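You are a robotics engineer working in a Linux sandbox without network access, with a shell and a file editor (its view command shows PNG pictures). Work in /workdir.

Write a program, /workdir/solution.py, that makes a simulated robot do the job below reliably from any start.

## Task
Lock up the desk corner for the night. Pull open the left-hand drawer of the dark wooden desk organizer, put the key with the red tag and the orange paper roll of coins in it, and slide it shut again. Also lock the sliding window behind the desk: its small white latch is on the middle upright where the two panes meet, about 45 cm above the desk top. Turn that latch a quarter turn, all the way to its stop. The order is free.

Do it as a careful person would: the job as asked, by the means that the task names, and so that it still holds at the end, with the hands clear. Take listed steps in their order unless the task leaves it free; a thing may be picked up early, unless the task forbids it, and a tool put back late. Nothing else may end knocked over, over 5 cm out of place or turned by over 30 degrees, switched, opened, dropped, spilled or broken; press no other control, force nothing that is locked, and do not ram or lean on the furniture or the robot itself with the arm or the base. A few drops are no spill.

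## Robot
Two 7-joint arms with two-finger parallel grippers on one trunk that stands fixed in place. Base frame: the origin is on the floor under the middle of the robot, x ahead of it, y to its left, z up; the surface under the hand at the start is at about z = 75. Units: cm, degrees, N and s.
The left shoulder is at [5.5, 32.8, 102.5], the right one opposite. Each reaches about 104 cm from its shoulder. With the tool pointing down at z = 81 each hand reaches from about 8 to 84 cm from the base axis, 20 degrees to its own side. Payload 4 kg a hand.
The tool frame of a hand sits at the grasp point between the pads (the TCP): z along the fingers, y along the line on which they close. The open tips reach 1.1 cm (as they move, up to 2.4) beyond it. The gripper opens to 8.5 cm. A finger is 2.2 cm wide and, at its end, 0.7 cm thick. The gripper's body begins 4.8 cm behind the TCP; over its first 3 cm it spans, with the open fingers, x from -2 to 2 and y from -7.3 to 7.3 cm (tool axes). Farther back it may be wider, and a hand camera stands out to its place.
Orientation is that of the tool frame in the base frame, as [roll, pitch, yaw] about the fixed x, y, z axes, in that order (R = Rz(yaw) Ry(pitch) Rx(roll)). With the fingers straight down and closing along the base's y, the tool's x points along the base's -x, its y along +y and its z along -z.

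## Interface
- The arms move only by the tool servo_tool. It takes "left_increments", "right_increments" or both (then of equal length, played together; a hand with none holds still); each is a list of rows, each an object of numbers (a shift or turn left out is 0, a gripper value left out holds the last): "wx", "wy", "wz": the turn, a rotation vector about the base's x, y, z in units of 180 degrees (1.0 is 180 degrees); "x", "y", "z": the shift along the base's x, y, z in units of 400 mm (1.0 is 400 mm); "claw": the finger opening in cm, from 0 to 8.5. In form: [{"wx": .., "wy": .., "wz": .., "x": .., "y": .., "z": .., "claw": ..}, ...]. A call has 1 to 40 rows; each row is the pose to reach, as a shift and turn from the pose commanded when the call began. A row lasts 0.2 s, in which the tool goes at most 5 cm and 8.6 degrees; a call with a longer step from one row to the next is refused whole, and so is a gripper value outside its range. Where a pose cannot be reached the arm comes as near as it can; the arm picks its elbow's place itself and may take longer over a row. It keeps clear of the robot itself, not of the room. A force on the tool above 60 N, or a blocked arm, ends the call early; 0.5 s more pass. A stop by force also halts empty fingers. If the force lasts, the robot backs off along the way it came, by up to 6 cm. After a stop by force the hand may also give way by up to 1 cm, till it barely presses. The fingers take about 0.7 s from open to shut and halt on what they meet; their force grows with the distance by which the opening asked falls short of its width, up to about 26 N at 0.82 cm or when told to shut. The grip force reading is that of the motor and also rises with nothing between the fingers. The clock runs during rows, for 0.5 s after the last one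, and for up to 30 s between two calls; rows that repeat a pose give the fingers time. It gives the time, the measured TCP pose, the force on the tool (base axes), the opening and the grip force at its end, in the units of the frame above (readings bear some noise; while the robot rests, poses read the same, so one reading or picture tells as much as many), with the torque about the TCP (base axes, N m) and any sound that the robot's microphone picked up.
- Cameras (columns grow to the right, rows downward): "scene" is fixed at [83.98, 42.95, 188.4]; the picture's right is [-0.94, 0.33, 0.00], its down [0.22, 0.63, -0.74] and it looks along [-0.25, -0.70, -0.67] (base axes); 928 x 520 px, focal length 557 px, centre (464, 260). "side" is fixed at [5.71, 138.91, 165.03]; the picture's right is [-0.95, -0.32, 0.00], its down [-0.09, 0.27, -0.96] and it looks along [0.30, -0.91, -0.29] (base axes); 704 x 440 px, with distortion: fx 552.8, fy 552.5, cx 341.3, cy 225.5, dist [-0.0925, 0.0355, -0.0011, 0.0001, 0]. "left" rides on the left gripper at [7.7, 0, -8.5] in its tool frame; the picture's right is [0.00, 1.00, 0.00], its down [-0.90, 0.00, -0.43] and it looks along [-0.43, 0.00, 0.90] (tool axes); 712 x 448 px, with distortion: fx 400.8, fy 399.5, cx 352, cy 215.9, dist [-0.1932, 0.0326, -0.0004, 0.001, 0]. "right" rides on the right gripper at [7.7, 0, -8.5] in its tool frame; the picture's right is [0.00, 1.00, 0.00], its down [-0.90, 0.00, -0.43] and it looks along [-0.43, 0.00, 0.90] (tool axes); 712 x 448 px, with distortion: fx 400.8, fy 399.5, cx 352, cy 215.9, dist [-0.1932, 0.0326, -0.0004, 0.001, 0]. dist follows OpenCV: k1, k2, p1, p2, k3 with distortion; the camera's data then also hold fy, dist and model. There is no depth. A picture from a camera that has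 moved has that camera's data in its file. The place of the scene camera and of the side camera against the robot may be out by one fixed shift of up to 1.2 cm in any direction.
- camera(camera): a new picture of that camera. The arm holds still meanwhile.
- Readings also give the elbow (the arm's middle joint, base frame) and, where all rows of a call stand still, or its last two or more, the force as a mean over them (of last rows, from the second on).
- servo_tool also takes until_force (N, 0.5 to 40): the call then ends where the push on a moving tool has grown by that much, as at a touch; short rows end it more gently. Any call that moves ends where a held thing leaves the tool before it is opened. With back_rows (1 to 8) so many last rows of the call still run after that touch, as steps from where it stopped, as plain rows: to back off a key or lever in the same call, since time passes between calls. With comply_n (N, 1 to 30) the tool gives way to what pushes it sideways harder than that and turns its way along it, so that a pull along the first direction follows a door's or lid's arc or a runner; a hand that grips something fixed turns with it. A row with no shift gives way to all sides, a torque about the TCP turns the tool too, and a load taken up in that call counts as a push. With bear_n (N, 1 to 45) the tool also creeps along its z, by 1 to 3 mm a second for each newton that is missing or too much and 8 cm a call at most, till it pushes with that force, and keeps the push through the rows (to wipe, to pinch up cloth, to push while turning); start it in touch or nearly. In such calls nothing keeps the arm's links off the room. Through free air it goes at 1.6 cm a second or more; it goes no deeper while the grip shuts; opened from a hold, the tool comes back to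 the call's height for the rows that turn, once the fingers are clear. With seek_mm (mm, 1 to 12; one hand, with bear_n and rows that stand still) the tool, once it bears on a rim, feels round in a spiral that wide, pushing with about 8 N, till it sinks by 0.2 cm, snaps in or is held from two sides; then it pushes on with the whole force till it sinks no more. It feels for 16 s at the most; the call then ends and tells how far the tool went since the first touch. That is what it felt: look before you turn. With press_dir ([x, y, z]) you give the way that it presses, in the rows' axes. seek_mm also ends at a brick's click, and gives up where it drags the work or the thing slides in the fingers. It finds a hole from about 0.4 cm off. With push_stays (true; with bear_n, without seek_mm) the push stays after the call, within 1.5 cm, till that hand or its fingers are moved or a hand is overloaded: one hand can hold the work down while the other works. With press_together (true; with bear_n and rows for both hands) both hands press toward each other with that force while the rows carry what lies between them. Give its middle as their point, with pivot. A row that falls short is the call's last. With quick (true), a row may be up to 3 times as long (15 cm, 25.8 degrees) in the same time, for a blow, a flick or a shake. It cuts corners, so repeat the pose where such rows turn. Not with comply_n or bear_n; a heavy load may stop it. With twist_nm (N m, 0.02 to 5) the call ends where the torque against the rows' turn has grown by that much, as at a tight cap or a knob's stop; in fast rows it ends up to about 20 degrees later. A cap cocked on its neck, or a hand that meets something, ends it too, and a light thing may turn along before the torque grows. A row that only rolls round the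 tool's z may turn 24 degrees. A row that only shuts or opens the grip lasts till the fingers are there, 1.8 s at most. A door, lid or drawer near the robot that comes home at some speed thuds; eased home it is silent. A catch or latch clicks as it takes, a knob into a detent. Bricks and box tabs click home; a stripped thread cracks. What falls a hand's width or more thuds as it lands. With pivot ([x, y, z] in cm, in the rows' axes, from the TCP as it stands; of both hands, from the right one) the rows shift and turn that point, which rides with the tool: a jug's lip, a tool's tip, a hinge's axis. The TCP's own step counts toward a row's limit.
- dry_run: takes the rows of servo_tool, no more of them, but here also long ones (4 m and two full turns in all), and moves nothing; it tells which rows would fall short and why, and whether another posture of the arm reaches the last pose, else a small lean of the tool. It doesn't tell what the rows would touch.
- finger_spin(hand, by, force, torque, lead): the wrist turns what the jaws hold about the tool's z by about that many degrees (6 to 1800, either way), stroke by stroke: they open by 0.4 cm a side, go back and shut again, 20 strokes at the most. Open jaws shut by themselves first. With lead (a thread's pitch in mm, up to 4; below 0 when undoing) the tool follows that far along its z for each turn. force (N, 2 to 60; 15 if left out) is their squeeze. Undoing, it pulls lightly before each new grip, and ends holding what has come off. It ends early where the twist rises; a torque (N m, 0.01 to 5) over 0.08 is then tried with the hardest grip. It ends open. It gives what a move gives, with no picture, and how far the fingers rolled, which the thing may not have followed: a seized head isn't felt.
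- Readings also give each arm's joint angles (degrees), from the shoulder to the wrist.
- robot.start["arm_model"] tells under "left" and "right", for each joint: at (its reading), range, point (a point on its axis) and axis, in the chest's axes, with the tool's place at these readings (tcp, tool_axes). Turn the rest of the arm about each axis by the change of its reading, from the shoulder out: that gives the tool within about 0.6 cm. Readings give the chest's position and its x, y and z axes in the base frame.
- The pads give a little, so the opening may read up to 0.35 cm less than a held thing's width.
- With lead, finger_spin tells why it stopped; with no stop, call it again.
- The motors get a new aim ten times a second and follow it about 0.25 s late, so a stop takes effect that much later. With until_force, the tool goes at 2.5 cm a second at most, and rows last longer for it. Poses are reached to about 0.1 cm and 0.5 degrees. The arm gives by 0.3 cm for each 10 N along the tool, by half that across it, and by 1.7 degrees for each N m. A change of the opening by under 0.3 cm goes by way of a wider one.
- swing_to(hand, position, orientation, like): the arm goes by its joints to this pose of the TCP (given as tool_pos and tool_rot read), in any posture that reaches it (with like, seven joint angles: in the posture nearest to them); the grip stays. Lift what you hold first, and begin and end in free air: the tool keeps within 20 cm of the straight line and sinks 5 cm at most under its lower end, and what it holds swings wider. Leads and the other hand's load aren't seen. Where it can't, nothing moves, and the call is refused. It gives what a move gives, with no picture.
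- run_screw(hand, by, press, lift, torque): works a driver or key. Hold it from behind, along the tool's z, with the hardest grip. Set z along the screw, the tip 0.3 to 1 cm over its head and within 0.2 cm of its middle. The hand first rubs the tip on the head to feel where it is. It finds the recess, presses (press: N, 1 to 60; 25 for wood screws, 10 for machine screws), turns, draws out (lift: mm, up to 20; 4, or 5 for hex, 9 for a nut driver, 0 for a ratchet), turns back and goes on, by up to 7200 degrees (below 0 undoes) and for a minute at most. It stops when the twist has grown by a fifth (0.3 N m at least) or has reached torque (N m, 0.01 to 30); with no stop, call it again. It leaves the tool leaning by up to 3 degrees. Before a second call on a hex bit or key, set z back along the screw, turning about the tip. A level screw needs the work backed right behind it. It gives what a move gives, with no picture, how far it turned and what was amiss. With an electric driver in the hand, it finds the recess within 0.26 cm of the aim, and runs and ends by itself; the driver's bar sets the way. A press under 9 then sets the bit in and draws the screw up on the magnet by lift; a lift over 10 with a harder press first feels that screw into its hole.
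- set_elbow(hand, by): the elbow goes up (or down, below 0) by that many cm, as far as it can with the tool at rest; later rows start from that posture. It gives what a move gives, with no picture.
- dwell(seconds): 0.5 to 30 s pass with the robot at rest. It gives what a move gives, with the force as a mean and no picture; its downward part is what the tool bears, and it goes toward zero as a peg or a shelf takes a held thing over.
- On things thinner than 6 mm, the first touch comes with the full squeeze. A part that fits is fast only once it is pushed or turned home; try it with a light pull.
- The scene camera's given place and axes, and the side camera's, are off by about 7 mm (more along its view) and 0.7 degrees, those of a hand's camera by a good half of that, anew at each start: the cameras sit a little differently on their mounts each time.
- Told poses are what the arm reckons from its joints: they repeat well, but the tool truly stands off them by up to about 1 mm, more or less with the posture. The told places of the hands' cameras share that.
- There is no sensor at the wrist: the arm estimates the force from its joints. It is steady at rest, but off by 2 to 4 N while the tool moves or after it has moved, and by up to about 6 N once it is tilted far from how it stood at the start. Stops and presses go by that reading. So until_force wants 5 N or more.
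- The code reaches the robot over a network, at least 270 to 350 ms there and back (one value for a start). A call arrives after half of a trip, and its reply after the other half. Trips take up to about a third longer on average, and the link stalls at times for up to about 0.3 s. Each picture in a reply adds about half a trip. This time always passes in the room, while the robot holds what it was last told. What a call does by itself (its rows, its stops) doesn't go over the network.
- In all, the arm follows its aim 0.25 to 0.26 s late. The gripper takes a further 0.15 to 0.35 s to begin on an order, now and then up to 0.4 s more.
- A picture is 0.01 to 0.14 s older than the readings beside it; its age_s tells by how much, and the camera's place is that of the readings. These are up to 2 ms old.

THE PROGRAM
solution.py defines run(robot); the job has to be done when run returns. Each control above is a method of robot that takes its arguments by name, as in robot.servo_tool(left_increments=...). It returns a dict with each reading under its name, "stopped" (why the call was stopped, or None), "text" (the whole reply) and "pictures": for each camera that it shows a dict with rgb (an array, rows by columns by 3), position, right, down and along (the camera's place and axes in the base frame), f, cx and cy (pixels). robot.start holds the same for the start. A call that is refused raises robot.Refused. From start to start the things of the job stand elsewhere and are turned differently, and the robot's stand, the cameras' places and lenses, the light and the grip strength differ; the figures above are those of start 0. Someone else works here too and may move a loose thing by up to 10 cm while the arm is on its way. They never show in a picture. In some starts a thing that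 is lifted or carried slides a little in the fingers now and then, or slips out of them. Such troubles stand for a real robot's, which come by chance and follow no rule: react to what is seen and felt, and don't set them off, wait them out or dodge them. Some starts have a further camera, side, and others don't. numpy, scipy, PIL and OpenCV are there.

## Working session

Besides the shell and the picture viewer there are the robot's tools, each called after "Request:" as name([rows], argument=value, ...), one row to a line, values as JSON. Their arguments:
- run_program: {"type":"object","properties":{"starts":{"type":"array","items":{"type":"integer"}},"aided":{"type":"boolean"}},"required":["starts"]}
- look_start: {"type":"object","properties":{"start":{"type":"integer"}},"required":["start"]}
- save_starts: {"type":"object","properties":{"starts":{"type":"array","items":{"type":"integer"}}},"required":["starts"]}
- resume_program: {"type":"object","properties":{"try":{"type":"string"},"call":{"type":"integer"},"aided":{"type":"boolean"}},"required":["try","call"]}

Start 0 reads:
clock: 0.0
left_tool_pos: [37.39, 33.52, 112.96]
left_tool_rot: [180.0, 0.1, 180.0]
left_wrist_force: [0.0, 0.0, 0.0]
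left_wrist_torque: [0.0, 0.0, 0.0]
left_grip_width: 8.53
left_grasp_force: 0.0
left_joint angles: [-109.0, -20.6, -77.5, 89.8, -20.3, 94.5, -149.4]
left_elbow: [10.02, 18.11, 141.59]
right_tool_pos: [37.41, -33.61, 112.98]
right_tool_rot: [-179.9, 0.1, -179.9]
right_wrist_force: [0.0, 0.0, 0.0]
right_wrist_torque: [0.0, 0.0, 0.0]
right_grip_width: 8.53
right_grasp_force: 0.0
right_joint angles: [-109.5, -21.5, -76.7, 89.8, -20.9, 94.8, -148.2]
right_elbow: [10.38, -17.61, 141.41]
chest position: [-0.02, 0.0, 102.47]
chest axes: [[1.0, 0.0, 0.0], [0.0, 1.0, 0.0], [0.0, 0.0, 1.0]]
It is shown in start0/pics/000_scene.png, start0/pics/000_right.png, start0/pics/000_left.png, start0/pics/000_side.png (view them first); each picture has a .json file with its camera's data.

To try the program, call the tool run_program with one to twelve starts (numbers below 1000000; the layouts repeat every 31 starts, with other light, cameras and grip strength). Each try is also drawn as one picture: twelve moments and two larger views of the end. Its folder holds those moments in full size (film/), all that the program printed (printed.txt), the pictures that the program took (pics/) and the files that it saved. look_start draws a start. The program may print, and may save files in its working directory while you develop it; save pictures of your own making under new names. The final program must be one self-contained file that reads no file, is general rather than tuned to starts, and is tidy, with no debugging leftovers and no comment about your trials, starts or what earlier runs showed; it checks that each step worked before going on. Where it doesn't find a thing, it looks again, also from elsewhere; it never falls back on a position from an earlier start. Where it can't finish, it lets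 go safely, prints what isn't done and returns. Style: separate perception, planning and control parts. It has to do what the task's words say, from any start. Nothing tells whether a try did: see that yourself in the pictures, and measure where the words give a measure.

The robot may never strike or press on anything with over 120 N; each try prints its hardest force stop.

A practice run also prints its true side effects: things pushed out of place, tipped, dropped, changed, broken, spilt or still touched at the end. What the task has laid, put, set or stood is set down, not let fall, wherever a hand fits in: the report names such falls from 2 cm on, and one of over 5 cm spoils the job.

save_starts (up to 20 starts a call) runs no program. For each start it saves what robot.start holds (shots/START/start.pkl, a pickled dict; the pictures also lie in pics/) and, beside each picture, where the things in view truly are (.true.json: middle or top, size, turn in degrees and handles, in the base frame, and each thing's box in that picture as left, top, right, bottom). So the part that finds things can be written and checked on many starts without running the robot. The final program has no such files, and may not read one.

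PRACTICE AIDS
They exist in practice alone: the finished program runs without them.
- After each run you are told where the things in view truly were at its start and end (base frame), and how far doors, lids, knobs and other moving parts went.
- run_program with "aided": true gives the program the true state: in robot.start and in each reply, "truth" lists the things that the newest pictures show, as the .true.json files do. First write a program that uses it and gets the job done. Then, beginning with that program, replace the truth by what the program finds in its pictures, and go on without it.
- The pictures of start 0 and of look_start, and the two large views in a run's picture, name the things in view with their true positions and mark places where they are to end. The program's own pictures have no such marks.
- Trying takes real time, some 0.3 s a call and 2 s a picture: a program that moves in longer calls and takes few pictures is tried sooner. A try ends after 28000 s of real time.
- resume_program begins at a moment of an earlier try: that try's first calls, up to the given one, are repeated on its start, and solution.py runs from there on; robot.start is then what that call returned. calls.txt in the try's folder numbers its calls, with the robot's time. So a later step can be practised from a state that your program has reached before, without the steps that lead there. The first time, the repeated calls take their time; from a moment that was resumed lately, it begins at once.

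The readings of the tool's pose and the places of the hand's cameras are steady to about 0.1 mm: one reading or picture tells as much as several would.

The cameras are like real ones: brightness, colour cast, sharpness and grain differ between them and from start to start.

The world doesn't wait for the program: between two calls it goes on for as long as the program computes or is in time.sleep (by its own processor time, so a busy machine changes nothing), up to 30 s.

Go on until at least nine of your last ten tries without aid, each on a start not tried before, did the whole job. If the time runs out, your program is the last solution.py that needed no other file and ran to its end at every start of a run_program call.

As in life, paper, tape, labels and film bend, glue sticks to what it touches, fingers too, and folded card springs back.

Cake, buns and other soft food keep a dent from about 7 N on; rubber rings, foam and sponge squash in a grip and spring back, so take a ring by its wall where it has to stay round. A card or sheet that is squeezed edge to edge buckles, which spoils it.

```bash
cd /workdir; ls -laR . | head -50; cat start0/pics/*.json; nproc; free -g; python3 -c "import cv2, scipy, numpy; print(cv2.__version__, scipy.__version__, numpy.__version__)"; python3 --version
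```

```text
.:
total 16
drwxr-xr-x  4 agent agent 4096 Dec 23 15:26 .
drwxr-xr-x 22 root  root  4096 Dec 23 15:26 ..
drwxr-xr-x  2 agent agent 4096 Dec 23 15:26 pics
drwxr-xr-x  3 agent agent 4096 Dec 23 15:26 start0

./pics:
total 8
drwxr-xr-x 2 agent agent 4096 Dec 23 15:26 .
drwxr-xr-x 4 agent agent 4096 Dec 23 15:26 ..

./start0:
total 12
drwxr-xr-x 3 agent agent 4096 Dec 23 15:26 .
drwxr-xr-x 4 agent agent 4096 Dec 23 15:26 ..
drwxr-xr-x 2 agent agent 4096 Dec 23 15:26 pics

./start0/pics:
total 2044
drwxr-xr-x 2 agent agent   4096 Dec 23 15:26 .
drwxr-xr-x 3 agent agent   4096 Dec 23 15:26 ..
-rw-r--r-- 1 agent agent    272 Jan  1  1970 000_left.json
-rw-r--r-- 1 agent agent 418345 Jan  1  1970 000_left.png
-rw-r--r-- 1 agent agent    274 Jan  1  1970 000_right.json
-rw-r--r-- 1 agent agent 434616 Jan  1  1970 000_right.png
-rw-r--r-- 1 agent agent    193 Jan  1  1970 000_scene.json
-rw-r--r-- 1 agent agent 753122 Jan  1  1970 000_scene.png
-rw-r--r-- 1 agent agent    275 Jan  1  1970 000_side.json
-rw-r--r-- 1 agent agent 451422 Jan  1  1970 000_side.png
{"position": [29.67, 33.47, 121.44], "right": [-0.0008, 1.0, -0.0024], "down": [0.9022, 0.0017, 0.4313], "along": [0.4313, -0.0019, -0.9022], "f": 400.8, "cx": 352.0, "cy": 215.9, "fy": 399.5, "dist": [-0.1932, 0.0326, -0.0004, 0.001, 0], "model": "radial", "age_s": 0.11}{"position": [29.68, -33.65, 121.44], "right": [-0.0015, 1.0, -0.0047], "down": [0.9017, 0.0034, 0.4323], "along": [0.4323, -0.0037, -0.9017], "f": 400.8, "cx": 352.0, "cy": 215.9, "fy": 399.5, "dist": [-0.1932, 0.0326, -0.0004, 0.001, 0], "model": "radial", "age_s": 0.114}{"position": [83.98, 42.95, 188.4], "right": [-0.9433, 0.332, 0.0], "down": [0.2226, 0.6324, -0.742], "along": [-0.2463, -0.6999, -0.6704], "f": 556.7, "cx": 464.0, "cy": 260.0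, "age_s": 0.097}{"position": [5.71, 138.91, 165.03], "right": [-0.9484, -0.3172, 0.0], "down": [-0.0909, 0.2718, -0.958], "along": [0.3039, -0.9086, -0.2866], "f": 552.8, "cx": 341.3, "cy": 225.5, "fy": 552.5, "dist": [-0.0925, 0.0355, -0.0011, 0.0001, 0], "model": "radial", "age_s": 0.111}2
               total        used        free      shared  buff/cache   available
Mem:               3           0           3           0           0           3
Swap:              0           0           0
4.12.0 1.16.1 2.3.5
Python 3.13.15
```

View /workdir/start0/pics/000_scene.png

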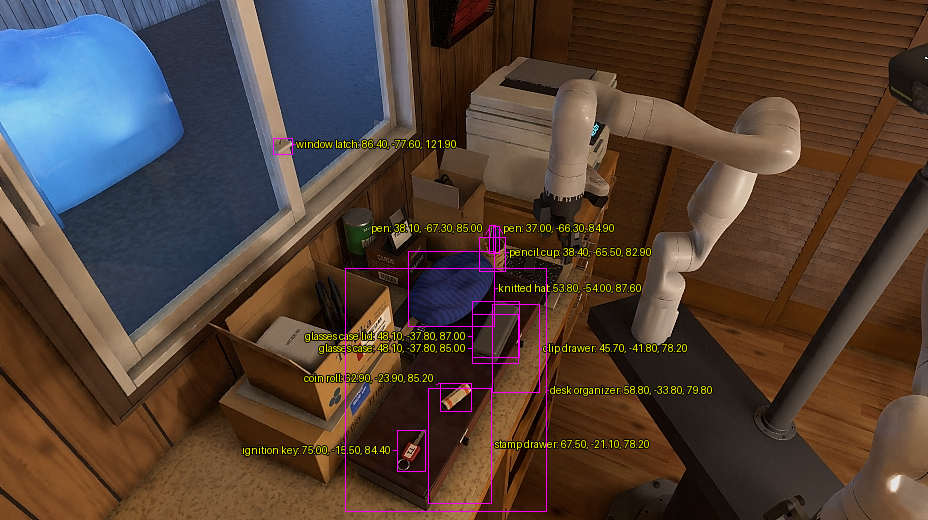

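View /workdir/start0/pics/000_right.png

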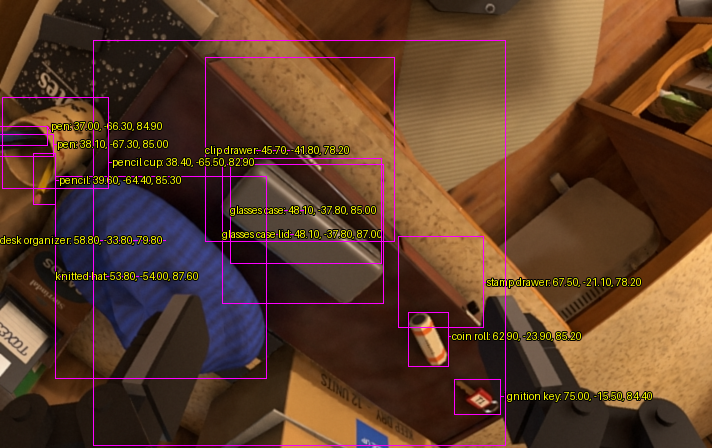

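View /workdir/start0/pics/000_left.png

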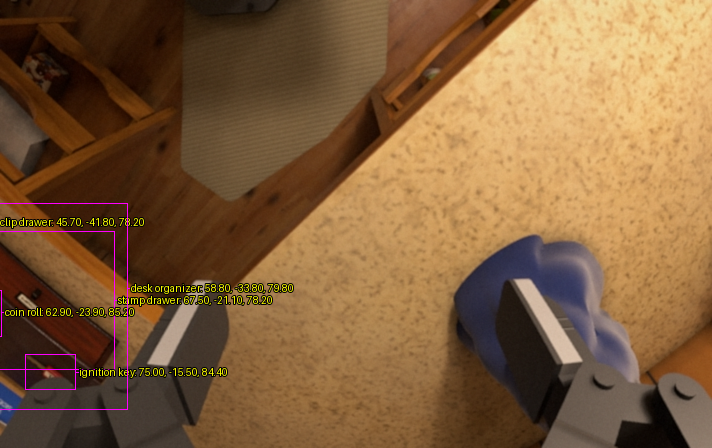

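View /workdir/start0/pics/000_side.png

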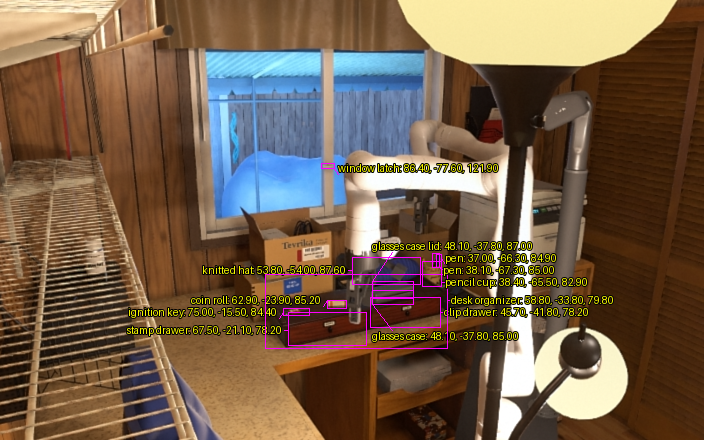

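Request:
save_starts(starts=[0,1,2,3,4,5,6,7,8,9,10,11,12,13,14,15,16,17,18,19])

```text
shots/0: start.pkl, pics/000_scene.true.json, pics/000_right.true.json, pics/000_left.true.json, pics/000_side.true.json
shots/1: start.pkl, pics/000_scene.true.json, pics/000_right.true.json, pics/000_left.true.json, pics/000_side.true.json
shots/2: start.pkl, pics/000_scene.true.json, pics/000_right.true.json, pics/000_left.true.json, pics/000_side.true.json
shots/3: start.pkl, pics/000_scene.true.json, pics/000_right.true.json, pics/000_left.true.json, pics/000_side.true.json
shots/4: start.pkl, pics/000_scene.true.json, pics/000_right.true.json, pics/000_left.true.json, pics/000_side.true.json
shots/5: start.pkl, pics/000_scene.true.json, pics/000_right.true.json, pics/000_left.true.json, pics/000_side.true.json
shots/6: start.pkl, pics/000_scene.true.json, pics/000_right.true.json, pics/000_left.true.json, pics/000_side.true.json
shots/7: start.pkl, pics/000_scene.true.json, pics/000_right.true.json, pics/000_left.true.json, pics/000_side.true.json
shots/8: start.pkl, pics/000_scene.true.json, pics/000_right.true.json, pics/000_left.true.json, pics/000_side.true.json
shots/9: start.pkl, pics/000_scene.true.json, pics/000_right.true.json, pics/000_left.true.json, pics/000_side.true.json
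shots/10: start.pkl, pics/000_scene.true.json, pics/000_right.true.json, pics/000_left.true.json, pics/000_side.true.json
shots/11: start.pkl, pics/000_scene.true.json, pics/000_right.true.json, pics/000_left.true.json, pics/000_side.true.json
shots/12: start.pkl, pics/000_scene.true.json, pics/000_right.true.json, pics/000_left.true.json, pics/000_side.true.json
shots/13: start.pkl, pics/000_scene.true.json, pics/000_right.true.json, pics/000_left.true.json, pics/000_side.true.json
shots/14: start.pkl, pics/000_scene.true.json, pics/000_right.true.json, pics/000_left.true.json, pics/000_side.true.json
shots/15: start.pkl, pics/000_scene.true.json, pics/000_right.true.json, pics/000_left.true.json, pics/000_side.true.json
shots/16: start.pkl, pics/000_scene.true.json, pics/000_right.true.json, pics/000_left.true.json, pics/000_side.true.json
shots/17: start.pkl, pics/000_scene.true.json, pics/000_right.true.json, pics/000_left.true.json, pics/000_side.true.json
shots/18: start.pkl, pics/000_scene.true.json, pics/000_right.true.json, pics/000_left.true.json, pics/000_side.true.json
shots/19: start.pkl, pics/000_scene.true.json, pics/000_right.true.json, pics/000_left.true.json, pics/000_side.true.json
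```

```bash
cd /workdir; ls -R shots/0; cat shots/0/pics/000_scene.true.json; echo; python3 -c "
import pickle
s=pickle.load(open('shots/0/start.pkl','rb'))
for k,v in s.items():
    if k=='pictures':
        for c,p in v.items(): print(c,{a:(b if a!='rgb' else b.shape) for a,b in p.items()})
    else: print(k,repr(v))
"
```

```text
shots/0:
pics
start.pkl

shots/0/pics:
000_left.json
000_left.png
000_left.true.json
000_right.json
000_right.png
000_right.true.json
000_scene.json
000_scene.png
000_scene.true.json
000_side.json
000_side.png
000_side.true.json
{"time_s": 0.0, "things": [{"name": "stamp drawer", "centre": [67.5, -21.1, 78.2], "handles": [[63.0, -16.4, 78.9]], "moves": "slides", "axis": [-0.69, 0.73, 0.0], "now": 0.0, "shut_open": [0.0, 11.0], "box": [428, 388, 491, 503]}, {"name": "ignition key", "centre": [75.0, -15.5, 84.4], "size": [2.9, 10.0, 0.8], "yaw": -45.0, "tilt": 0, "foot_top_z": [84.0, 84.8], "box": [397, 430, 425, 471]}, {"name": "coin roll", "centre": [62.9, -23.9, 85.2], "size": [7.0, 2.5, 2.5], "yaw": -155.0, "tilt": 0, "foot_top_z": [84.0, 86.5], "box": [440, 383, 471, 411]}, {"name": "window latch", "centre": [86.4, -77.6, 121.9], "handles": [[86.3, -76.2, 122.0]], "moves": "turns", "axis": [0.71, -0.71, 0.0], "pivot": [85.3, -78.0, 122.0], "now": 90.0, "shut_open": [0.0, 90.0], "box": [273, 138, 292, 154]}, {"name": "glasses case lid", "centre": [48.1, -37.8, 87.0], "handles": [[45.8, -35.6, 86.6]], "moves": "turns", "axis": [0.68, 0.73, 0.0], "pivot": [50.4, -39.9, 86.0], "now": -0.0, "shut_open": [0.0, 100.0], "box": [472, 301, 519, 357]}, {"name": "glasses case", "centre": [48.1, -37.8, 85.0], "size": [16.5, 6.2, 2.0], "yaw": -133.0, "tilt": 0, "foot_top_z": [84.0, 86.0], "box": [472, 314, 518, 363]}, {"name": "knitted hat", "centre":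 [53.8, -54.0, 87.6], "corners": [[66.1, -50.6, 87.2], [60.3, -42.9, 87.7], [41.6, -57.1, 87.8], [47.4, -64.8, 87.3]], "top_z": 93.1, "box": [408, 251, 494, 326]}, {"name": "clip drawer", "centre": [45.7, -41.8, 78.2], "handles": [[41.3, -37.1, 78.9]], "moves": "slides", "axis": [-0.69, 0.73, 0.0], "now": 0.0, "shut_open": [0.0, 11.0], "box": [492, 304, 539, 392]}, {"name": "desk organizer", "centre": [58.8, -33.8, 79.8], "size": [63.5, 19.0, 9.7], "yaw": -137.0, "tilt": 0, "foot_top_z": [75.0, 84.7], "box": [345, 268, 546, 511]}, {"name": "pencil", "centre": [39.6, -64.4, 85.3], "size": [0.8, 0.7, 15.1], "yaw": -128.0, "tilt": 25, "foot_top_z": [78.3, 92.3]}, {"name": "pen", "centre": [37.0, -66.3, 84.9], "size": [1.0, 0.9, 14.0], "yaw": -152.0, "tilt": 22, "foot_top_z": [78.2, 91.7], "box": [493, 226, 499, 253]}, {"name": "pen", "centre": [38.1, -67.3, 85.0], "size": [1.0, 0.9, 14.0], "yaw": -91.0, "tilt": 21, "foot_top_z": [78.2, 91.7], "box": [489, 225, 495, 253]}, {"name": "pencil cup", "centre": [38.4, -65.5, 82.9], "size": [7.2, 7.0, 10.0], "yaw": -135.0, "tilt": 0, "foot_top_z": [77.9, 87.9], "box": [479, 237, 505, 271]}]}
stopped None
text 'clock: 0.0\nleft_tool_pos: [37.39, 33.52, 112.96]\nleft_tool_rot: [180.0, 0.1, 180.0]\nleft_wrist_force: [0.0, 0.0, 0.0]\nleft_wrist_torque: [0.0, 0.0, 0.0]\nleft_grip_width: 8.53\nleft_grasp_force: 0.0\nleft_joint angles: [-109.0, -20.6, -77.5, 89.8, -20.3, 94.5, -149.4]\nleft_elbow: [10.02, 18.11, 141.59]\nright_tool_pos: [37.41, -33.61, 112.98]\nright_tool_rot: [-179.9, 0.1, -179.9]\nright_wrist_force: [0.0, 0.0, 0.0]\nright_wrist_torque: [0.0, 0.0, 0.0]\nright_grip_width: 8.53\nright_grasp_force: 0.0\nright_joint angles: [-109.5, -21.5, -76.7, 89.8, -20.9, 94.8, -148.2]\nright_elbow: [10.38, -17.61, 141.41]\nchest position: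 [-0.02, 0.0, 102.47]\nchest axes: [[1.0, 0.0, 0.0], [0.0, 1.0, 0.0], [0.0, 0.0, 1.0]]'
clock 0.0
left_tool_pos [37.39, 33.52, 112.96]
left_tool_rot [180.0, 0.1, 180.0]
left_wrist_force [0.0, 0.0, 0.0]
left_wrist_torque [0.0, 0.0, 0.0]
left_grip_width 8.53
left_grasp_force 0.0
left_joint angles [-109.0, -20.6, -77.5, 89.8, -20.3, 94.5, -149.4]
left_elbow [10.02, 18.11, 141.59]
right_tool_pos [37.41, -33.61, 112.98]
right_tool_rot [-179.9, 0.1, -179.9]
right_wrist_force [0.0, 0.0, 0.0]
right_wrist_torque [0.0, 0.0, 0.0]
right_grip_width 8.53
right_grasp_force 0.0
right_joint angles [-109.5, -21.5, -76.7, 89.8, -20.9, 94.8, -148.2]
right_elbow [10.38, -17.61, 141.41]
chest position [-0.02, 0.0, 102.47]
chest axes [[1.0, 0.0, 0.0], [0.0, 1.0, 0.0], [0.0, 0.0, 1.0]]
scene {'position': array([ 83.98,  42.95, 188.4 ]), 'right': array([-0.9433,  0.332 ,  0.    ]), 'down': array([ 0.2226,  0.6324, -0.742 ]), 'along': array([-0.2463, -0.6999, -0.6704]), 'f': 556.7, 'cx': 464.0, 'cy': 260.0, 'age_s': 0.097, 'rgb': (520, 928, 3)}
right {'position': array([ 29.68, -33.65, 121.44]), 'right': array([-0.0015,  1.    , -0.0047]), 'down': array([0.9017, 0.0034, 0.4323]), 'along': array([ 0.4323, -0.0037, -0.9017]), 'f': 400.8, 'cx': 352.0, 'cy': 215.9, 'fy': 399.5, 'dist': array([-0.1932,  0.0326, -0.0004,  0.001 ,  0.    ]), 'model': 'radial', 'age_s': 0.114, 'rgb': (448, 712, 3)}
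left {'position': array([ 29.67,  33.47, 121.44]), 'right': array([-8.0e-04,  1.0e+00, -2.4e-03]), 'down': array([0.9022, 0.0017, 0.4313]), 'along': array([ 0.4313, -0.0019, -0.9022]), 'f': 400.8, 'cx': 352.0, 'cy': 215.9, 'fy': 399.5, 'dist': array([-0.1932,  0.0326, -0.0004,  0.001 ,  0.    ]), 'model': 'radial', 'age_s': 0.11, 'rgb': (448, 712, 3)}
side {'position': array([  5.71, 138.91, 165.03]), 'right': array([-0.9484, -0.3172,  0.    ]), 'down': array([-0.0909,  0.2718, -0.958 ]), 'along': array([ 0.3039, -0.9086, -0.2866]), 'f': 552.8, 'cx': 341.3, 'cy': 225.5, 'fy': 552.5, 'dist': array([-0.0925,  0.0355, -0.0011,  0.0001,  0.    ]), 'model': 'radial', 'age_s': 0.111, 'rgb': (440, 704, 3)}
arm_model {'left': {'at': [-109.01, -20.65, -77.51, 89.82, -20.25, 94.47, -149.36], 'range': [[-175.0, 175.0], [-126.0, 126.0], [-175.0, 175.0], [2.0, 145.0], [-175.0, 175.0], [-117.0, 117.0], [-175.0, 175.0]], 'point': [[6.0, 33.0, -12.84], [5.49, 32.82, 0.0], [7.31, 25.6, 19.69], [10.04, 18.08, 39.15], [28.24, 28.17, 40.58], [37.33, 33.54, 41.42], [37.36, 33.52, 24.68]], 'axis': [[0.0, 0.0, -1.0], [-0.9455, -0.3257, 0.0], [0.1148, -0.3334, 0.9358], [-0.5019, 0.7934, 0.3443], [0.8576, 0.5082, 0.0791], [-0.5098, 0.8603, -0.0008], [0.0015, -0.0001, -1.0]], 'slides': [False, False, False, False, False, False, False], 'tcp': [37.38, 33.52, 10.47], 'tool_axes': [[-1.0, -0.0001, -0.0015], [-0.0001, 1.0, -0.0001], [0.0015, -0.0001, -1.0]]}, 'right': {'at': [-109.47, -21.51, -76.75, 89.79, -20.95, 94.82, -148.18], 'range': [[-175.0, 175.0], [-126.0, 126.0], [-175.0, 175.0], [2.0, 145.0], [-175.0, 175.0], [-117.0, 117.0], [-175.0, 175.0]], 'point': [[6.0, -33.0, -12.84], [5.49, -32.82, 0.0], [7.46, -25.34, 19.57], [10.36, -17.57, 38.92], [28.35, -28.0, 40.51], [37.33, -33.54, 41.44],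 [37.38, -33.57, 24.69]], 'axis': [[0.0, 0.0, 1.0], [0.9428, -0.3333, 0.0], [-0.1222, -0.3457, -0.9304], [0.518, 0.7774, -0.3569], [-0.847, 0.5243, -0.0874], [0.5264, 0.8503, -0.0008], [-0.0025, 0.0025, 1.0]], 'slides': [False, False, False, False, False, False, False], 'tcp': [37.42, -33.6, 10.49], 'tool_axes': [[-1.0, -0.001, -0.0025], [-0.001, 1.0, -0.0025], [0.0025, -0.0025, -1.0]]}}
```

```bash
cd /workdir; cat > summ.py <<'E'
import json,glob,pickle,os,sys
for i in range(31):
    if not os.path.exists(f'shots/{i}'): continue
    T={}
    for f in glob.glob(f'shots/{i}/pics/*.true.json'):
        for t in json.load(open(f))['things']: T[t['name']]=t
    s=pickle.load(open(f'shots/{i}/start.pkl','rb'))
    print(i,[k for k in ('scene','side','left','right') if k in s], s['left_tool_pos'], s['right_tool_pos'], s['scene']['position'], s['scene']['rgb'].shape, s['right']['rgb'].shape,s['right']['f'])
    for n in ('desk organizer','stamp drawer','ignition key','coin roll','window latch','glasses case'):
        t=T.get(n,{})
        print('   ',n,{k:v for k,v in t.items() if k not in('name','box','moves','tilt')})
    print('   others',[n for n in T if n not in ('desk organizer','stamp drawer','ignition key','coin roll','window latch','glasses case')])
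E
python3 summ.py
```

```text
Traceback (most recent call last):
  File "/workdir/summ.py", line 8, in <module>
    print(i,[k for k in ('scene','side','left','right') if k in s], s['left_tool_pos'], s['right_tool_pos'], s['scene']['position'], s['scene']['rgb'].shape, s['right']['rgb'].shape,s['right']['f'])
                                                                                                             ~^^^^^^^^^
KeyError: 'scene'
```

```bash
cd /workdir; sed -i "s/print(i,\[k for.*/P=s['pictures']; print(i,list(P), s['left_tool_pos'], s['right_tool_pos'], P['scene']['position'], P['scene']['rgb'].shape, P['right']['rgb'].shape,P['right']['f'])/" summ.py; python3 summ.py
```

```text
0 ['scene', 'right', 'left', 'side'] [37.39, 33.52, 112.96] [37.41, -33.61, 112.98] [ 83.98  42.95 188.4 ] (520, 928, 3) (448, 712, 3) 400.8
    desk organizer {'centre': [58.8, -33.8, 79.8], 'size': [63.5, 19.0, 9.7], 'yaw': -137.0, 'foot_top_z': [75.0, 84.7]}
    stamp drawer {'centre': [67.5, -21.1, 78.2], 'handles': [[63.0, -16.4, 78.9]], 'axis': [-0.69, 0.73, 0.0], 'now': 0.0, 'shut_open': [0.0, 11.0]}
    ignition key {'centre': [75.0, -15.5, 84.4], 'size': [2.9, 10.0, 0.8], 'yaw': -45.0, 'foot_top_z': [84.0, 84.8]}
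    coin roll {'centre': [62.9, -23.9, 85.2], 'size': [7.0, 2.5, 2.5], 'yaw': -155.0, 'foot_top_z': [84.0, 86.5]}
    window latch {'centre': [86.4, -77.6, 121.9], 'handles': [[86.3, -76.2, 122.0]], 'axis': [0.71, -0.71, 0.0], 'pivot': [85.3, -78.0, 122.0], 'now': 90.0, 'shut_open': [0.0, 90.0]}
    glasses case {'centre': [48.1, -37.8, 85.0], 'size': [16.5, 6.2, 2.0], 'yaw': -133.0, 'foot_top_z': [84.0, 86.0]}
   others ['glasses case lid', 'knitted hat', 'clip drawer', 'pencil', 'pen', 'pencil cup']
1 ['scene', 'right', 'left', 'side'] [37.36, 33.57, 112.95] [37.34, -33.51, 112.9] [ 54.67   4.9  212.64] (520, 928, 3) (448, 712, 3) 400.8
    desk organizer {'centre': [58.8, -33.8, 79.8], 'size': [63.5, 19.0, 9.7], 'yaw': -137.0, 'foot_top_z': [75.0, 84.7]}
    stamp drawer {'centre': [67.5, -21.1, 78.2], 'handles': [[63.0, -16.4, 78.9]], 'axis': [-0.69, 0.73, 0.0], 'now': 0.0, 'shut_open': [0.0, 11.0]}
    ignition key {'centre': [75.0, -15.5, 84.4], 'size': [2.9, 10.0, 0.8], 'yaw': -45.0, 'foot_top_z': [84.0, 84.8]}
    coin roll {'centre': [57.0, -28.1, 85.2], 'size': [7.0, 2.5, 2.5], 'yaw': -52.0, 'foot_top_z': [84.0, 86.5]}
    window latch {'centre': [86.4, -77.6, 121.9], 'handles': [[86.3, -76.2, 122.0]], 'axis': [0.71, -0.71, 0.0], 'pivot': [85.3, -78.0, 122.0], 'now': 90.0, 'shut_open': [0.0, 90.0]}
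    glasses case {'centre': [48.1, -37.8, 85.0], 'size': [16.5, 6.2, 2.0], 'yaw': -133.0, 'foot_top_z': [84.0, 86.0]}
   others ['glasses case lid', 'knitted hat', 'clip drawer', 'pencil', 'pen', 'pencil cup']
2 ['scene', 'right', 'left', 'side'] [37.36, 33.56, 112.98] [37.4, -33.55, 112.92] [ 74.34 -35.16 214.3 ] (520, 928, 3) (448, 712, 3) 400.8
    desk organizer {'centre': [62.4, -30.3, 79.8], 'size': [63.5, 19.0, 9.7], 'yaw': -137.0, 'foot_top_z': [75.0, 84.7]}
    stamp drawer {'centre': [71.0, -17.6, 78.2], 'handles': [[66.6, -12.9, 78.9]], 'axis': [-0.69, 0.73, 0.0], 'now': 0.0, 'shut_open': [0.0, 11.0]}
    ignition key {'centre': [78.6, -11.9, 84.4], 'size': [2.9, 10.0, 0.8], 'yaw': -45.0, 'foot_top_z': [84.0, 84.8]}
    coin roll {'centre': [62.6, -22.7, 85.2], 'size': [7.0, 2.5, 2.5], 'yaw': -79.0, 'foot_top_z': [84.0, 86.5]}
    window latch {'centre': [89.9, -74.0, 121.9], 'handles': [[89.9, -72.6, 122.0]], 'axis': [0.71, -0.71, 0.0], 'pivot': [88.9, -74.5, 122.0], 'now': 90.0, 'shut_open': [0.0, 90.0]}
    glasses case {'centre': [51.7, -34.2, 85.0], 'size': [16.5, 6.2, 2.0], 'yaw': -133.0, 'foot_top_z': [84.0, 86.0]}
   others ['glasses case lid', 'knitted hat', 'clip drawer', 'pencil', 'pen', 'pencil cup', 'tall carton front flap', 'staple remover', 'composition book']
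3 ['scene', 'right', 'left', 'side'] [37.34, 33.53, 112.96] [16.37, -65.56, 112.98] [ 88.33  20.57 190.08] (520, 928, 3) (448, 712, 3) 400.8
    desk organizer {'centre': [12.7, -70.5, 79.8], 'size': [63.5, 19.0, 9.7], 'yaw': 178.0, 'foot_top_z': [75.0, 84.7]}
    stamp drawer {'centre': [27.8, -67.7, 78.2], 'handles': [[27.9, -61.2, 78.9]], 'axis': [0.03, 1.0, 0.0], 'now': 0.0, 'shut_open': [0.0, 11.0]}
    ignition key {'centre': [37.1, -69.0, 84.4], 'size': [2.9, 10.0, 0.8], 'yaw': -90.0, 'foot_top_z': [84.0, 84.8]}
    coin roll {'centre': [25.7, -67.1, 85.2], 'size': [7.0, 2.5, 2.5], 'yaw': -154.0, 'foot_top_z': [84.0, 86.5]}
    window latch {'centre': [1.2, -120.9, 121.9], 'handles': [[2.2, -119.9, 122.0]], 'axis': [0.0, -1.0, 0.0], 'pivot': [0.2, -120.5, 122.0], 'now': 90.0, 'shut_open': [0.0, 90.0]}
    glasses case {'centre': [2.3, -65.7, 85.0], 'size': [16.5, 6.2, 2.0], 'yaw': -178.0, 'foot_top_z': [84.0, 86.0]}
   others ['reading lamp head', 'reading lamp knob', 'glasses case lid', 'tied cable bundle', 'berry box', 'knitted hat', 'old modem', 'clip drawer', 'plastic document sleeve', 'berry box wall-side flap']
4 ['scene', 'right', 'left', 'side'] [37.34, 33.56, 112.93] [37.33, -33.48, 112.9] [ 28.63   0.39 211.06] (520, 928, 3) (448, 712, 3) 400.8
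    desk organizer {'centre': [51.8, -40.9, 79.8], 'size': [63.5, 19.0, 9.7], 'yaw': -137.0, 'foot_top_z': [75.0, 84.7]}
    stamp drawer {'centre': [60.4, -28.2, 78.2], 'handles': [[56.0, -23.5, 78.9]], 'axis': [-0.69, 0.73, 0.0], 'now': 0.0, 'shut_open': [0.0, 11.0]}
    ignition key {'centre': [68.0, -22.6, 84.4], 'size': [2.9, 10.0, 0.8], 'yaw': -45.0, 'foot_top_z': [84.0, 84.8]}
    coin roll {'centre': [58.4, -29.3, 85.2], 'size': [7.0, 2.5, 2.5], 'yaw': -23.0, 'foot_top_z': [84.0, 86.5]}
    window latch {'centre': [79.3, -84.6, 121.9], 'handles': [[79.3, -83.2, 122.0]], 'axis': [0.71, -0.71, 0.0], 'pivot': [78.3, -85.1, 122.0], 'now': 90.0, 'shut_open': [0.0, 90.0]}
    glasses case {'centre': [41.0, -44.8, 85.0], 'size': [16.5, 6.2, 2.0], 'yaw': -133.0, 'foot_top_z': [84.0, 86.0]}
   others ['glasses case lid', 'clip drawer', 'knitted hat', 'stuffed tote bag']
5 ['scene', 'right', 'left', 'side'] [37.37, 33.49, 112.95] [37.4, -33.5, 112.93] [ 23.43 -20.73 210.64] (520, 928, 3) (448, 712, 3) 400.8
    desk organizer {'centre': [58.8, -33.8, 79.8], 'size': [63.5, 19.0, 9.7], 'yaw': -137.0, 'foot_top_z': [75.0, 84.7]}
    stamp drawer {'centre': [67.5, -21.1, 78.2], 'handles': [[63.0, -16.4, 78.9]], 'axis': [-0.69, 0.73, 0.0], 'now': 0.0, 'shut_open': [0.0, 11.0]}
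    ignition key {'centre': [75.0, -15.5, 84.4], 'size': [2.9, 10.0, 0.8], 'yaw': -45.0, 'foot_top_z': [84.0, 84.8]}
    coin roll {'centre': [62.0, -28.1, 85.2], 'size': [7.0, 2.5, 2.5], 'yaw': 38.0, 'foot_top_z': [84.0, 86.5]}
    window latch {'centre': [86.4, -77.6, 121.9], 'handles': [[86.3, -76.2, 122.0]], 'axis': [0.71, -0.71, 0.0], 'pivot': [85.3, -78.0, 122.0], 'now': 90.0, 'shut_open': [0.0, 90.0]}
    glasses case {'centre': [48.1, -37.8, 85.0], 'size': [16.5, 6.2, 2.0], 'yaw': -133.0, 'foot_top_z': [84.0, 86.0]}
   others ['glasses case lid', 'knitted hat', 'clip drawer', 'pencil', 'pen', 'pencil cup']
6 ['scene', 'right', 'left', 'side'] [37.34, 33.51, 112.93] [16.36, -65.54, 112.92] [ 81.03  32.84 185.06] (520, 928, 3) (448, 712, 3) 400.8
    desk organizer {'centre': [12.7, -70.5, 79.8], 'size': [63.5, 19.0, 9.7], 'yaw': 178.0, 'foot_top_z': [75.0, 84.7]}
    stamp drawer {'centre': [27.8, -67.7, 78.2], 'handles': [[27.9, -61.2, 78.9]], 'axis': [0.03, 1.0, 0.0], 'now': 0.0, 'shut_open': [0.0, 11.0]}
    ignition key {'centre': [37.1, -69.0, 84.4], 'size': [2.9, 10.0, 0.8], 'yaw': -90.0, 'foot_top_z': [84.0, 84.8]}
    coin roll {'centre': [25.4, -69.5, 85.2], 'size': [7.0, 2.5, 2.5], 'yaw': 151.0, 'foot_top_z': [84.0, 86.5]}
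    window latch {'centre': [1.2, -120.9, 121.9], 'handles': [[2.2, -119.9, 122.0]], 'axis': [0.0, -1.0, 0.0], 'pivot': [0.2, -120.5, 122.0], 'now': 90.0, 'shut_open': [0.0, 90.0]}
    glasses case {'centre': [2.3, -65.7, 85.0], 'size': [16.5, 6.2, 2.0], 'yaw': -178.0, 'foot_top_z': [84.0, 86.0]}
   others ['reading lamp head', 'glasses case lid', 'tied cable bundle', 'berry box', 'knitted hat', 'old modem', 'clip drawer', 'plastic document sleeve', 'berry box wall-side flap', 'berry box rear flap']
7 ['scene', 'right', 'left', 'side'] [37.37, 33.52, 112.92] [37.37, -33.51, 112.89] [ 29.11 -39.29 211.62] (520, 928, 3) (448, 712, 3) 400.8
    desk organizer {'centre': [58.8, -33.8, 79.8], 'size': [63.5, 19.0, 9.7], 'yaw': -137.0, 'foot_top_z': [75.0, 84.7]}
    stamp drawer {'centre': [67.5, -21.1, 78.2], 'handles': [[63.0, -16.4, 78.9]], 'axis': [-0.69, 0.73, 0.0], 'now': 0.0, 'shut_open': [0.0, 11.0]}
    ignition key {'centre': [75.0, -15.5, 84.4], 'size': [2.9, 10.0, 0.8], 'yaw': -45.0, 'foot_top_z': [84.0, 84.8]}
    coin roll {'centre': [66.0, -21.9, 85.2], 'size': [7.0, 2.5, 2.5], 'yaw': -59.0, 'foot_top_z': [84.0, 86.5]}
    window latch {'centre': [86.4, -77.6, 121.9], 'handles': [[86.3, -76.2, 122.0]], 'axis': [0.71, -0.71, 0.0], 'pivot': [85.3, -78.0, 122.0], 'now': 90.0, 'shut_open': [0.0, 90.0]}
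    glasses case {'centre': [48.1, -37.8, 85.0], 'size': [16.5, 6.2, 2.0], 'yaw': -133.0, 'foot_top_z': [84.0, 86.0]}
   others ['glasses case lid', 'knitted hat', 'clip drawer', 'pencil', 'pen', 'pencil cup']
8 ['scene', 'right', 'left', 'side'] [37.37, 33.57, 112.93] [37.35, -33.56, 112.92] [ 27.25  -7.13 210.51] (520, 928, 3) (448, 712, 3) 400.8
    desk organizer {'centre': [58.8, -33.8, 79.8], 'size': [63.5, 19.0, 9.7], 'yaw': -137.0, 'foot_top_z': [75.0, 84.7]}
    stamp drawer {'centre': [67.5, -21.1, 78.2], 'handles': [[63.0, -16.4, 78.9]], 'axis': [-0.69, 0.73, 0.0], 'now': 0.0, 'shut_open': [0.0, 11.0]}
    ignition key {'centre': [75.0, -15.5, 84.4], 'size': [2.9, 10.0, 0.8], 'yaw': -45.0, 'foot_top_z': [84.0, 84.8]}
    coin roll {'centre': [67.2, -26.7, 85.2], 'size': [7.0, 2.5, 2.5], 'yaw': -161.0, 'foot_top_z': [84.0, 86.5]}
    window latch {'centre': [86.4, -77.6, 121.9], 'handles': [[86.3, -76.2, 122.0]], 'axis': [0.71, -0.71, 0.0], 'pivot': [85.3, -78.0, 122.0], 'now': 90.0, 'shut_open': [0.0, 90.0]}
    glasses case {'centre': [48.1, -37.8, 85.0], 'size': [16.5, 6.2, 2.0], 'yaw': -133.0, 'foot_top_z': [84.0, 86.0]}
   others ['glasses case lid', 'knitted hat', 'clip drawer', 'pencil', 'pen', 'pencil cup']
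9 ['scene', 'right', 'left', 'side'] [37.37, 33.51, 112.93] [37.41, -33.52, 112.95] [ 83.24 -10.03 213.15] (520, 928, 3) (448, 712, 3) 400.8
    desk organizer {'centre': [58.8, -33.8, 79.8], 'size': [63.5, 19.0, 9.7], 'yaw': -137.0, 'foot_top_z': [75.0, 84.7]}
    stamp drawer {'centre': [67.5, -21.1, 78.2], 'handles': [[63.0, -16.4, 78.9]], 'axis': [-0.69, 0.73, 0.0], 'now': 0.0, 'shut_open': [0.0, 11.0]}
    ignition key {'centre': [75.0, -15.5, 84.4], 'size': [2.9, 10.0, 0.8], 'yaw': -45.0, 'foot_top_z': [84.0, 84.8]}
    coin roll {'centre': [64.4, -21.8, 85.2], 'size': [7.0, 2.5, 2.5], 'yaw': 71.0, 'foot_top_z': [84.0, 86.5]}
    window latch {'centre': [86.4, -77.6, 121.9], 'handles': [[86.3, -76.2, 122.0]], 'axis': [0.71, -0.71, 0.0], 'pivot': [85.3, -78.0, 122.0], 'now': 90.0, 'shut_open': [0.0, 90.0]}
    glasses case {'centre': [48.1, -37.8, 85.0], 'size': [16.5, 6.2, 2.0], 'yaw': -133.0, 'foot_top_z': [84.0, 86.0]}
   others ['glasses case lid', 'knitted hat', 'clip drawer', 'pencil', 'pen', 'pencil cup']
10 ['scene', 'right', 'left', 'side'] [37.28, 33.53, 112.92] [37.35, -33.58, 112.87] [ 80.92  46.78 184.85] (520, 928, 3) (448, 712, 3) 400.8
    desk organizer {'centre': [51.8, -40.9, 79.8], 'size': [63.5, 19.0, 9.7], 'yaw': -137.0, 'foot_top_z': [75.0, 84.7]}
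    stamp drawer {'centre': [60.4, -28.2, 78.2], 'handles': [[56.0, -23.5, 78.9]], 'axis': [-0.69, 0.73, 0.0], 'now': 0.0, 'shut_open': [0.0, 11.0]}
    ignition key {'centre': [68.0, -22.6, 84.4], 'size': [2.9, 10.0, 0.8], 'yaw': -45.0, 'foot_top_z': [84.0, 84.8]}
    coin roll {'centre': [49.9, -34.2, 85.2], 'size': [7.0, 2.5, 2.5], 'yaw': 94.0, 'foot_top_z': [84.0, 86.5]}
    window latch {'centre': [79.3, -84.6, 121.9], 'handles': [[79.3, -83.2, 122.0]], 'axis': [0.71, -0.71, 0.0], 'pivot': [78.3, -85.1, 122.0], 'now': 90.0, 'shut_open': [0.0, 90.0]}
    glasses case {'centre': [41.0, -44.8, 85.0], 'size': [16.5, 6.2, 2.0], 'yaw': -133.0, 'foot_top_z': [84.0, 86.0]}
   others ['glasses case lid', 'clip drawer', 'knitted hat', 'stuffed tote bag']
11 ['scene', 'right', 'left', 'side'] [37.38, 33.52, 112.95] [37.37, -33.52, 112.94] [ 63.    10.67 210.8 ] (520, 928, 3) (448, 712, 3) 400.8
    desk organizer {'centre': [58.8, -33.8, 79.8], 'size': [63.5, 19.0, 9.7], 'yaw': -137.0, 'foot_top_z': [75.0, 84.7]}
    stamp drawer {'centre': [67.5, -21.1, 78.2], 'handles': [[63.0, -16.4, 78.9]], 'axis': [-0.69, 0.73, 0.0], 'now': 0.0, 'shut_open': [0.0, 11.0]}
    ignition key {'centre': [75.0, -15.5, 84.4], 'size': [2.9, 10.0, 0.8], 'yaw': -45.0, 'foot_top_z': [84.0, 84.8]}
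    coin roll {'centre': [62.2, -28.6, 85.2], 'size': [7.0, 2.5, 2.5], 'yaw': 36.0, 'foot_top_z': [84.0, 86.5]}
    window latch {'centre': [86.4, -77.6, 121.9], 'handles': [[86.3, -76.2, 122.0]], 'axis': [0.71, -0.71, 0.0], 'pivot': [85.3, -78.0, 122.0], 'now': 90.0, 'shut_open': [0.0, 90.0]}
    glasses case {'centre': [48.1, -37.8, 85.0], 'size': [16.5, 6.2, 2.0], 'yaw': -133.0, 'foot_top_z': [84.0, 86.0]}
   others ['glasses case lid', 'knitted hat', 'clip drawer', 'pencil', 'pen', 'pencil cup']
12 ['scene', 'right', 'left', 'side'] [37.33, 33.6, 112.91] [37.35, -33.51, 112.9] [ 88.81 -12.21 211.97] (520, 928, 3) (448, 712, 3) 400.8
    desk organizer {'centre': [58.8, -33.8, 79.8], 'size': [63.5, 19.0, 9.7], 'yaw': -137.0, 'foot_top_z': [75.0, 84.7]}
    stamp drawer {'centre': [67.5, -21.1, 78.2], 'handles': [[63.0, -16.4, 78.9]], 'axis': [-0.69, 0.73, 0.0], 'now': 0.0, 'shut_open': [0.0, 11.0]}
    ignition key {'centre': [75.0, -15.5, 84.4], 'size': [2.9, 10.0, 0.8], 'yaw': -45.0, 'foot_top_z': [84.0, 84.8]}
    coin roll {'centre': [62.9, -22.2, 85.2], 'size': [7.0, 2.5, 2.5], 'yaw': 77.0, 'foot_top_z': [84.0, 86.5]}
    window latch {'centre': [86.4, -77.6, 121.9], 'handles': [[86.3, -76.2, 122.0]], 'axis': [0.71, -0.71, 0.0], 'pivot': [85.3, -78.0, 122.0], 'now': 90.0, 'shut_open': [0.0, 90.0]}
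    glasses case {'centre': [48.1, -37.8, 85.0], 'size': [16.5, 6.2, 2.0], 'yaw': -133.0, 'foot_top_z': [84.0, 86.0]}
   others ['glasses case lid', 'knitted hat', 'clip drawer', 'pencil', 'pen', 'pencil cup']
13 ['scene', 'right', 'left', 'side'] [37.37, 33.59, 112.93] [37.37, -33.54, 112.93] [ 31.93 -38.98 215.02] (520, 928, 3) (448, 712, 3) 400.8
    desk organizer {'centre': [51.8, -40.9, 79.8], 'size': [63.5, 19.0, 9.7], 'yaw': -137.0, 'foot_top_z': [75.0, 84.7]}
    stamp drawer {'centre': [60.4, -28.2, 78.2], 'handles': [[56.0, -23.5, 78.9]], 'axis': [-0.69, 0.73, 0.0], 'now': 0.0, 'shut_open': [0.0, 11.0]}
    ignition key {'centre': [68.0, -22.6, 84.4], 'size': [2.9, 10.0, 0.8], 'yaw': -45.0, 'foot_top_z': [84.0, 84.8]}
    coin roll {'centre': [59.2, -29.8, 85.2], 'size': [7.0, 2.5, 2.5], 'yaw': -149.0, 'foot_top_z': [84.0, 86.5]}
    window latch {'centre': [79.3, -84.6, 121.9], 'handles': [[79.3, -83.2, 122.0]], 'axis': [0.71, -0.71, 0.0], 'pivot': [78.3, -85.1, 122.0], 'now': 90.0, 'shut_open': [0.0, 90.0]}
    glasses case {'centre': [41.0, -44.8, 85.0], 'size': [16.5, 6.2, 2.0], 'yaw': -133.0, 'foot_top_z': [84.0, 86.0]}
   others ['glasses case lid', 'clip drawer', 'knitted hat', 'stuffed tote bag']
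14 ['scene', 'right', 'left', 'side'] [37.36, 33.54, 112.92] [37.39, -33.5, 112.94] [ 72.93   5.97 211.48] (520, 928, 3) (448, 712, 3) 400.8
    desk organizer {'centre': [58.8, -33.8, 79.8], 'size': [63.5, 19.0, 9.7], 'yaw': -137.0, 'foot_top_z': [75.0, 84.7]}
    stamp drawer {'centre': [67.5, -21.1, 78.2], 'handles': [[63.0, -16.4, 78.9]], 'axis': [-0.69, 0.73, 0.0], 'now': 0.0, 'shut_open': [0.0, 11.0]}
    ignition key {'centre': [75.0, -15.5, 84.4], 'size': [2.9, 10.0, 0.8], 'yaw': -45.0, 'foot_top_z': [84.0, 84.8]}
    coin roll {'centre': [61.5, -21.9, 85.2], 'size': [7.0, 2.5, 2.5], 'yaw': -120.0, 'foot_top_z': [84.0, 86.5]}
    window latch {'centre': [86.4, -77.6, 121.9], 'handles': [[86.3, -76.2, 122.0]], 'axis': [0.71, -0.71, 0.0], 'pivot': [85.3, -78.0, 122.0], 'now': 90.0, 'shut_open': [0.0, 90.0]}
    glasses case {'centre': [48.1, -37.8, 85.0], 'size': [16.5, 6.2, 2.0], 'yaw': -133.0, 'foot_top_z': [84.0, 86.0]}
   others ['glasses case lid', 'knitted hat', 'clip drawer', 'pencil', 'pen', 'pencil cup']
15 ['scene', 'right', 'left', 'side'] [37.37, 33.53, 112.93] [37.44, -33.5, 113.01] [ 37.44 -35.9  214.12] (520, 928, 3) (448, 712, 3) 400.8
    desk organizer {'centre': [58.8, -33.8, 79.8], 'size': [63.5, 19.0, 9.7], 'yaw': -137.0, 'foot_top_z': [75.0, 84.7]}
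    stamp drawer {'centre': [67.5, -21.1, 78.2], 'handles': [[63.0, -16.4, 78.9]], 'axis': [-0.69, 0.73, 0.0], 'now': 0.0, 'shut_open': [0.0, 11.0]}
    ignition key {'centre': [75.0, -15.5, 84.4], 'size': [2.9, 10.0, 0.8], 'yaw': -45.0, 'foot_top_z': [84.0, 84.8]}
    coin roll {'centre': [61.8, -28.6, 85.2], 'size': [7.0, 2.5, 2.5], 'yaw': -61.0, 'foot_top_z': [84.0, 86.5]}
    window latch {'centre': [86.4, -77.6, 121.9], 'handles': [[86.3, -76.2, 122.0]], 'axis': [0.71, -0.71, 0.0], 'pivot': [85.3, -78.0, 122.0], 'now': 90.0, 'shut_open': [0.0, 90.0]}
    glasses case {'centre': [48.1, -37.8, 85.0], 'size': [16.5, 6.2, 2.0], 'yaw': -133.0, 'foot_top_z': [84.0, 86.0]}
   others ['glasses case lid', 'knitted hat', 'clip drawer', 'pencil', 'pen', 'pencil cup']
16 ['scene', 'right', 'left', 'side'] [37.41, 33.54, 112.95] [37.45, -33.45, 112.92] [ 79.15 -31.12 214.85] (520, 928, 3) (448, 712, 3) 400.8
    desk organizer {'centre': [58.8, -33.8, 79.8], 'size': [63.5, 19.0, 9.7], 'yaw': -137.0, 'foot_top_z': [75.0, 84.7]}
    stamp drawer {'centre': [67.5, -21.1, 78.2], 'handles': [[63.0, -16.4, 78.9]], 'axis': [-0.69, 0.73, 0.0], 'now': 0.0, 'shut_open': [0.0, 11.0]}
    ignition key {'centre': [75.0, -15.5, 84.4], 'size': [2.9, 10.0, 0.8], 'yaw': -45.0, 'foot_top_z': [84.0, 84.8]}
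    coin roll {'centre': [59.5, -30.0, 85.2], 'size': [7.0, 2.5, 2.5], 'yaw': 29.0, 'foot_top_z': [84.0, 86.5]}
    window latch {'centre': [86.4, -77.6, 121.9], 'handles': [[86.3, -76.2, 122.0]], 'axis': [0.71, -0.71, 0.0], 'pivot': [85.3, -78.0, 122.0], 'now': 90.0, 'shut_open': [0.0, 90.0]}
    glasses case {'centre': [48.1, -37.8, 85.0], 'size': [16.5, 6.2, 2.0], 'yaw': -133.0, 'foot_top_z': [84.0, 86.0]}
   others ['glasses case lid', 'knitted hat', 'clip drawer', 'pencil', 'pen', 'pencil cup']
17 ['scene', 'right', 'left', 'side'] [37.34, 33.44, 112.99] [37.33, -33.53, 112.93] [ 45.38   8.97 211.59] (520, 928, 3) (448, 712, 3) 400.8
    desk organizer {'centre': [51.8, -40.9, 79.8], 'size': [63.5, 19.0, 9.7], 'yaw': -137.0, 'foot_top_z': [75.0, 84.7]}
    stamp drawer {'centre': [60.4, -28.2, 78.2], 'handles': [[56.0, -23.5, 78.9]], 'axis': [-0.69, 0.73, 0.0], 'now': 0.0, 'shut_open': [0.0, 11.0]}
    ignition key {'centre': [68.0, -22.6, 84.4], 'size': [2.9, 10.0, 0.8], 'yaw': -45.0, 'foot_top_z': [84.0, 84.8]}
    coin roll {'centre': [52.6, -33.2, 85.2], 'size': [7.0, 2.5, 2.5], 'yaw': 110.0, 'foot_top_z': [84.0, 86.5]}
    window latch {'centre': [79.3, -84.6, 121.9], 'handles': [[79.3, -83.2, 122.0]], 'axis': [0.71, -0.71, 0.0], 'pivot': [78.3, -85.1, 122.0], 'now': 90.0, 'shut_open': [0.0, 90.0]}
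    glasses case {'centre': [41.0, -44.8, 85.0], 'size': [16.5, 6.2, 2.0], 'yaw': -133.0, 'foot_top_z': [84.0, 86.0]}
   others ['glasses case lid', 'clip drawer', 'knitted hat', 'stuffed tote bag']
18 ['scene', 'right', 'left', 'side'] [37.38, 33.58, 112.9] [37.35, -33.56, 112.92] [ 55.68   0.57 213.87] (520, 928, 3) (448, 712, 3) 400.8
    desk organizer {'centre': [58.8, -33.8, 79.8], 'size': [63.5, 19.0, 9.7], 'yaw': -137.0, 'foot_top_z': [75.0, 84.7]}
    stamp drawer {'centre': [67.5, -21.1, 78.2], 'handles': [[63.0, -16.4, 78.9]], 'axis': [-0.69, 0.73, 0.0], 'now': 0.0, 'shut_open': [0.0, 11.0]}
    ignition key {'centre': [75.0, -15.5, 84.4], 'size': [2.9, 10.0, 0.8], 'yaw': -45.0, 'foot_top_z': [84.0, 84.8]}
    coin roll {'centre': [59.3, -28.0, 85.2], 'size': [7.0, 2.5, 2.5], 'yaw': 86.0, 'foot_top_z': [84.0, 86.5]}
    window latch {'centre': [86.4, -77.6, 121.9], 'handles': [[86.3, -76.2, 122.0]], 'axis': [0.71, -0.71, 0.0], 'pivot': [85.3, -78.0, 122.0], 'now': 90.0, 'shut_open': [0.0, 90.0]}
    glasses case {'centre': [48.1, -37.8, 85.0], 'size': [16.5, 6.2, 2.0], 'yaw': -133.0, 'foot_top_z': [84.0, 86.0]}
   others ['glasses case lid', 'knitted hat', 'clip drawer', 'pencil', 'pen', 'pencil cup']
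19 ['scene', 'right', 'left', 'side'] [37.3, 33.55, 112.94] [37.35, -33.56, 112.9] [ 80.77 -13.4  214.14] (520, 928, 3) (448, 712, 3) 400.8
    desk organizer {'centre': [58.8, -33.8, 79.8], 'size': [63.5, 19.0, 9.7], 'yaw': -137.0, 'foot_top_z': [75.0, 84.7]}
    stamp drawer {'centre': [67.5, -21.1, 78.2], 'handles': [[63.0, -16.4, 78.9]], 'axis': [-0.69, 0.73, 0.0], 'now': 0.0, 'shut_open': [0.0, 11.0]}
    ignition key {'centre': [75.0, -15.5, 84.4], 'size': [2.9, 10.0, 0.8], 'yaw': -45.0, 'foot_top_z': [84.0, 84.8]}
    coin roll {'centre': [59.7, -24.9, 85.2], 'size': [7.0, 2.5, 2.5], 'yaw': 104.0, 'foot_top_z': [84.0, 86.5]}
    window latch {'centre': [86.4, -77.6, 121.9], 'handles': [[86.3, -76.2, 122.0]], 'axis': [0.71, -0.71, 0.0], 'pivot': [85.3, -78.0, 122.0], 'now': 90.0, 'shut_open': [0.0, 90.0]}
    glasses case {'centre': [48.1, -37.8, 85.0], 'size': [16.5, 6.2, 2.0], 'yaw': -133.0, 'foot_top_z': [84.0, 86.0]}
   others ['glasses case lid', 'knitted hat', 'clip drawer', 'pencil', 'pen', 'pencil cup']
```

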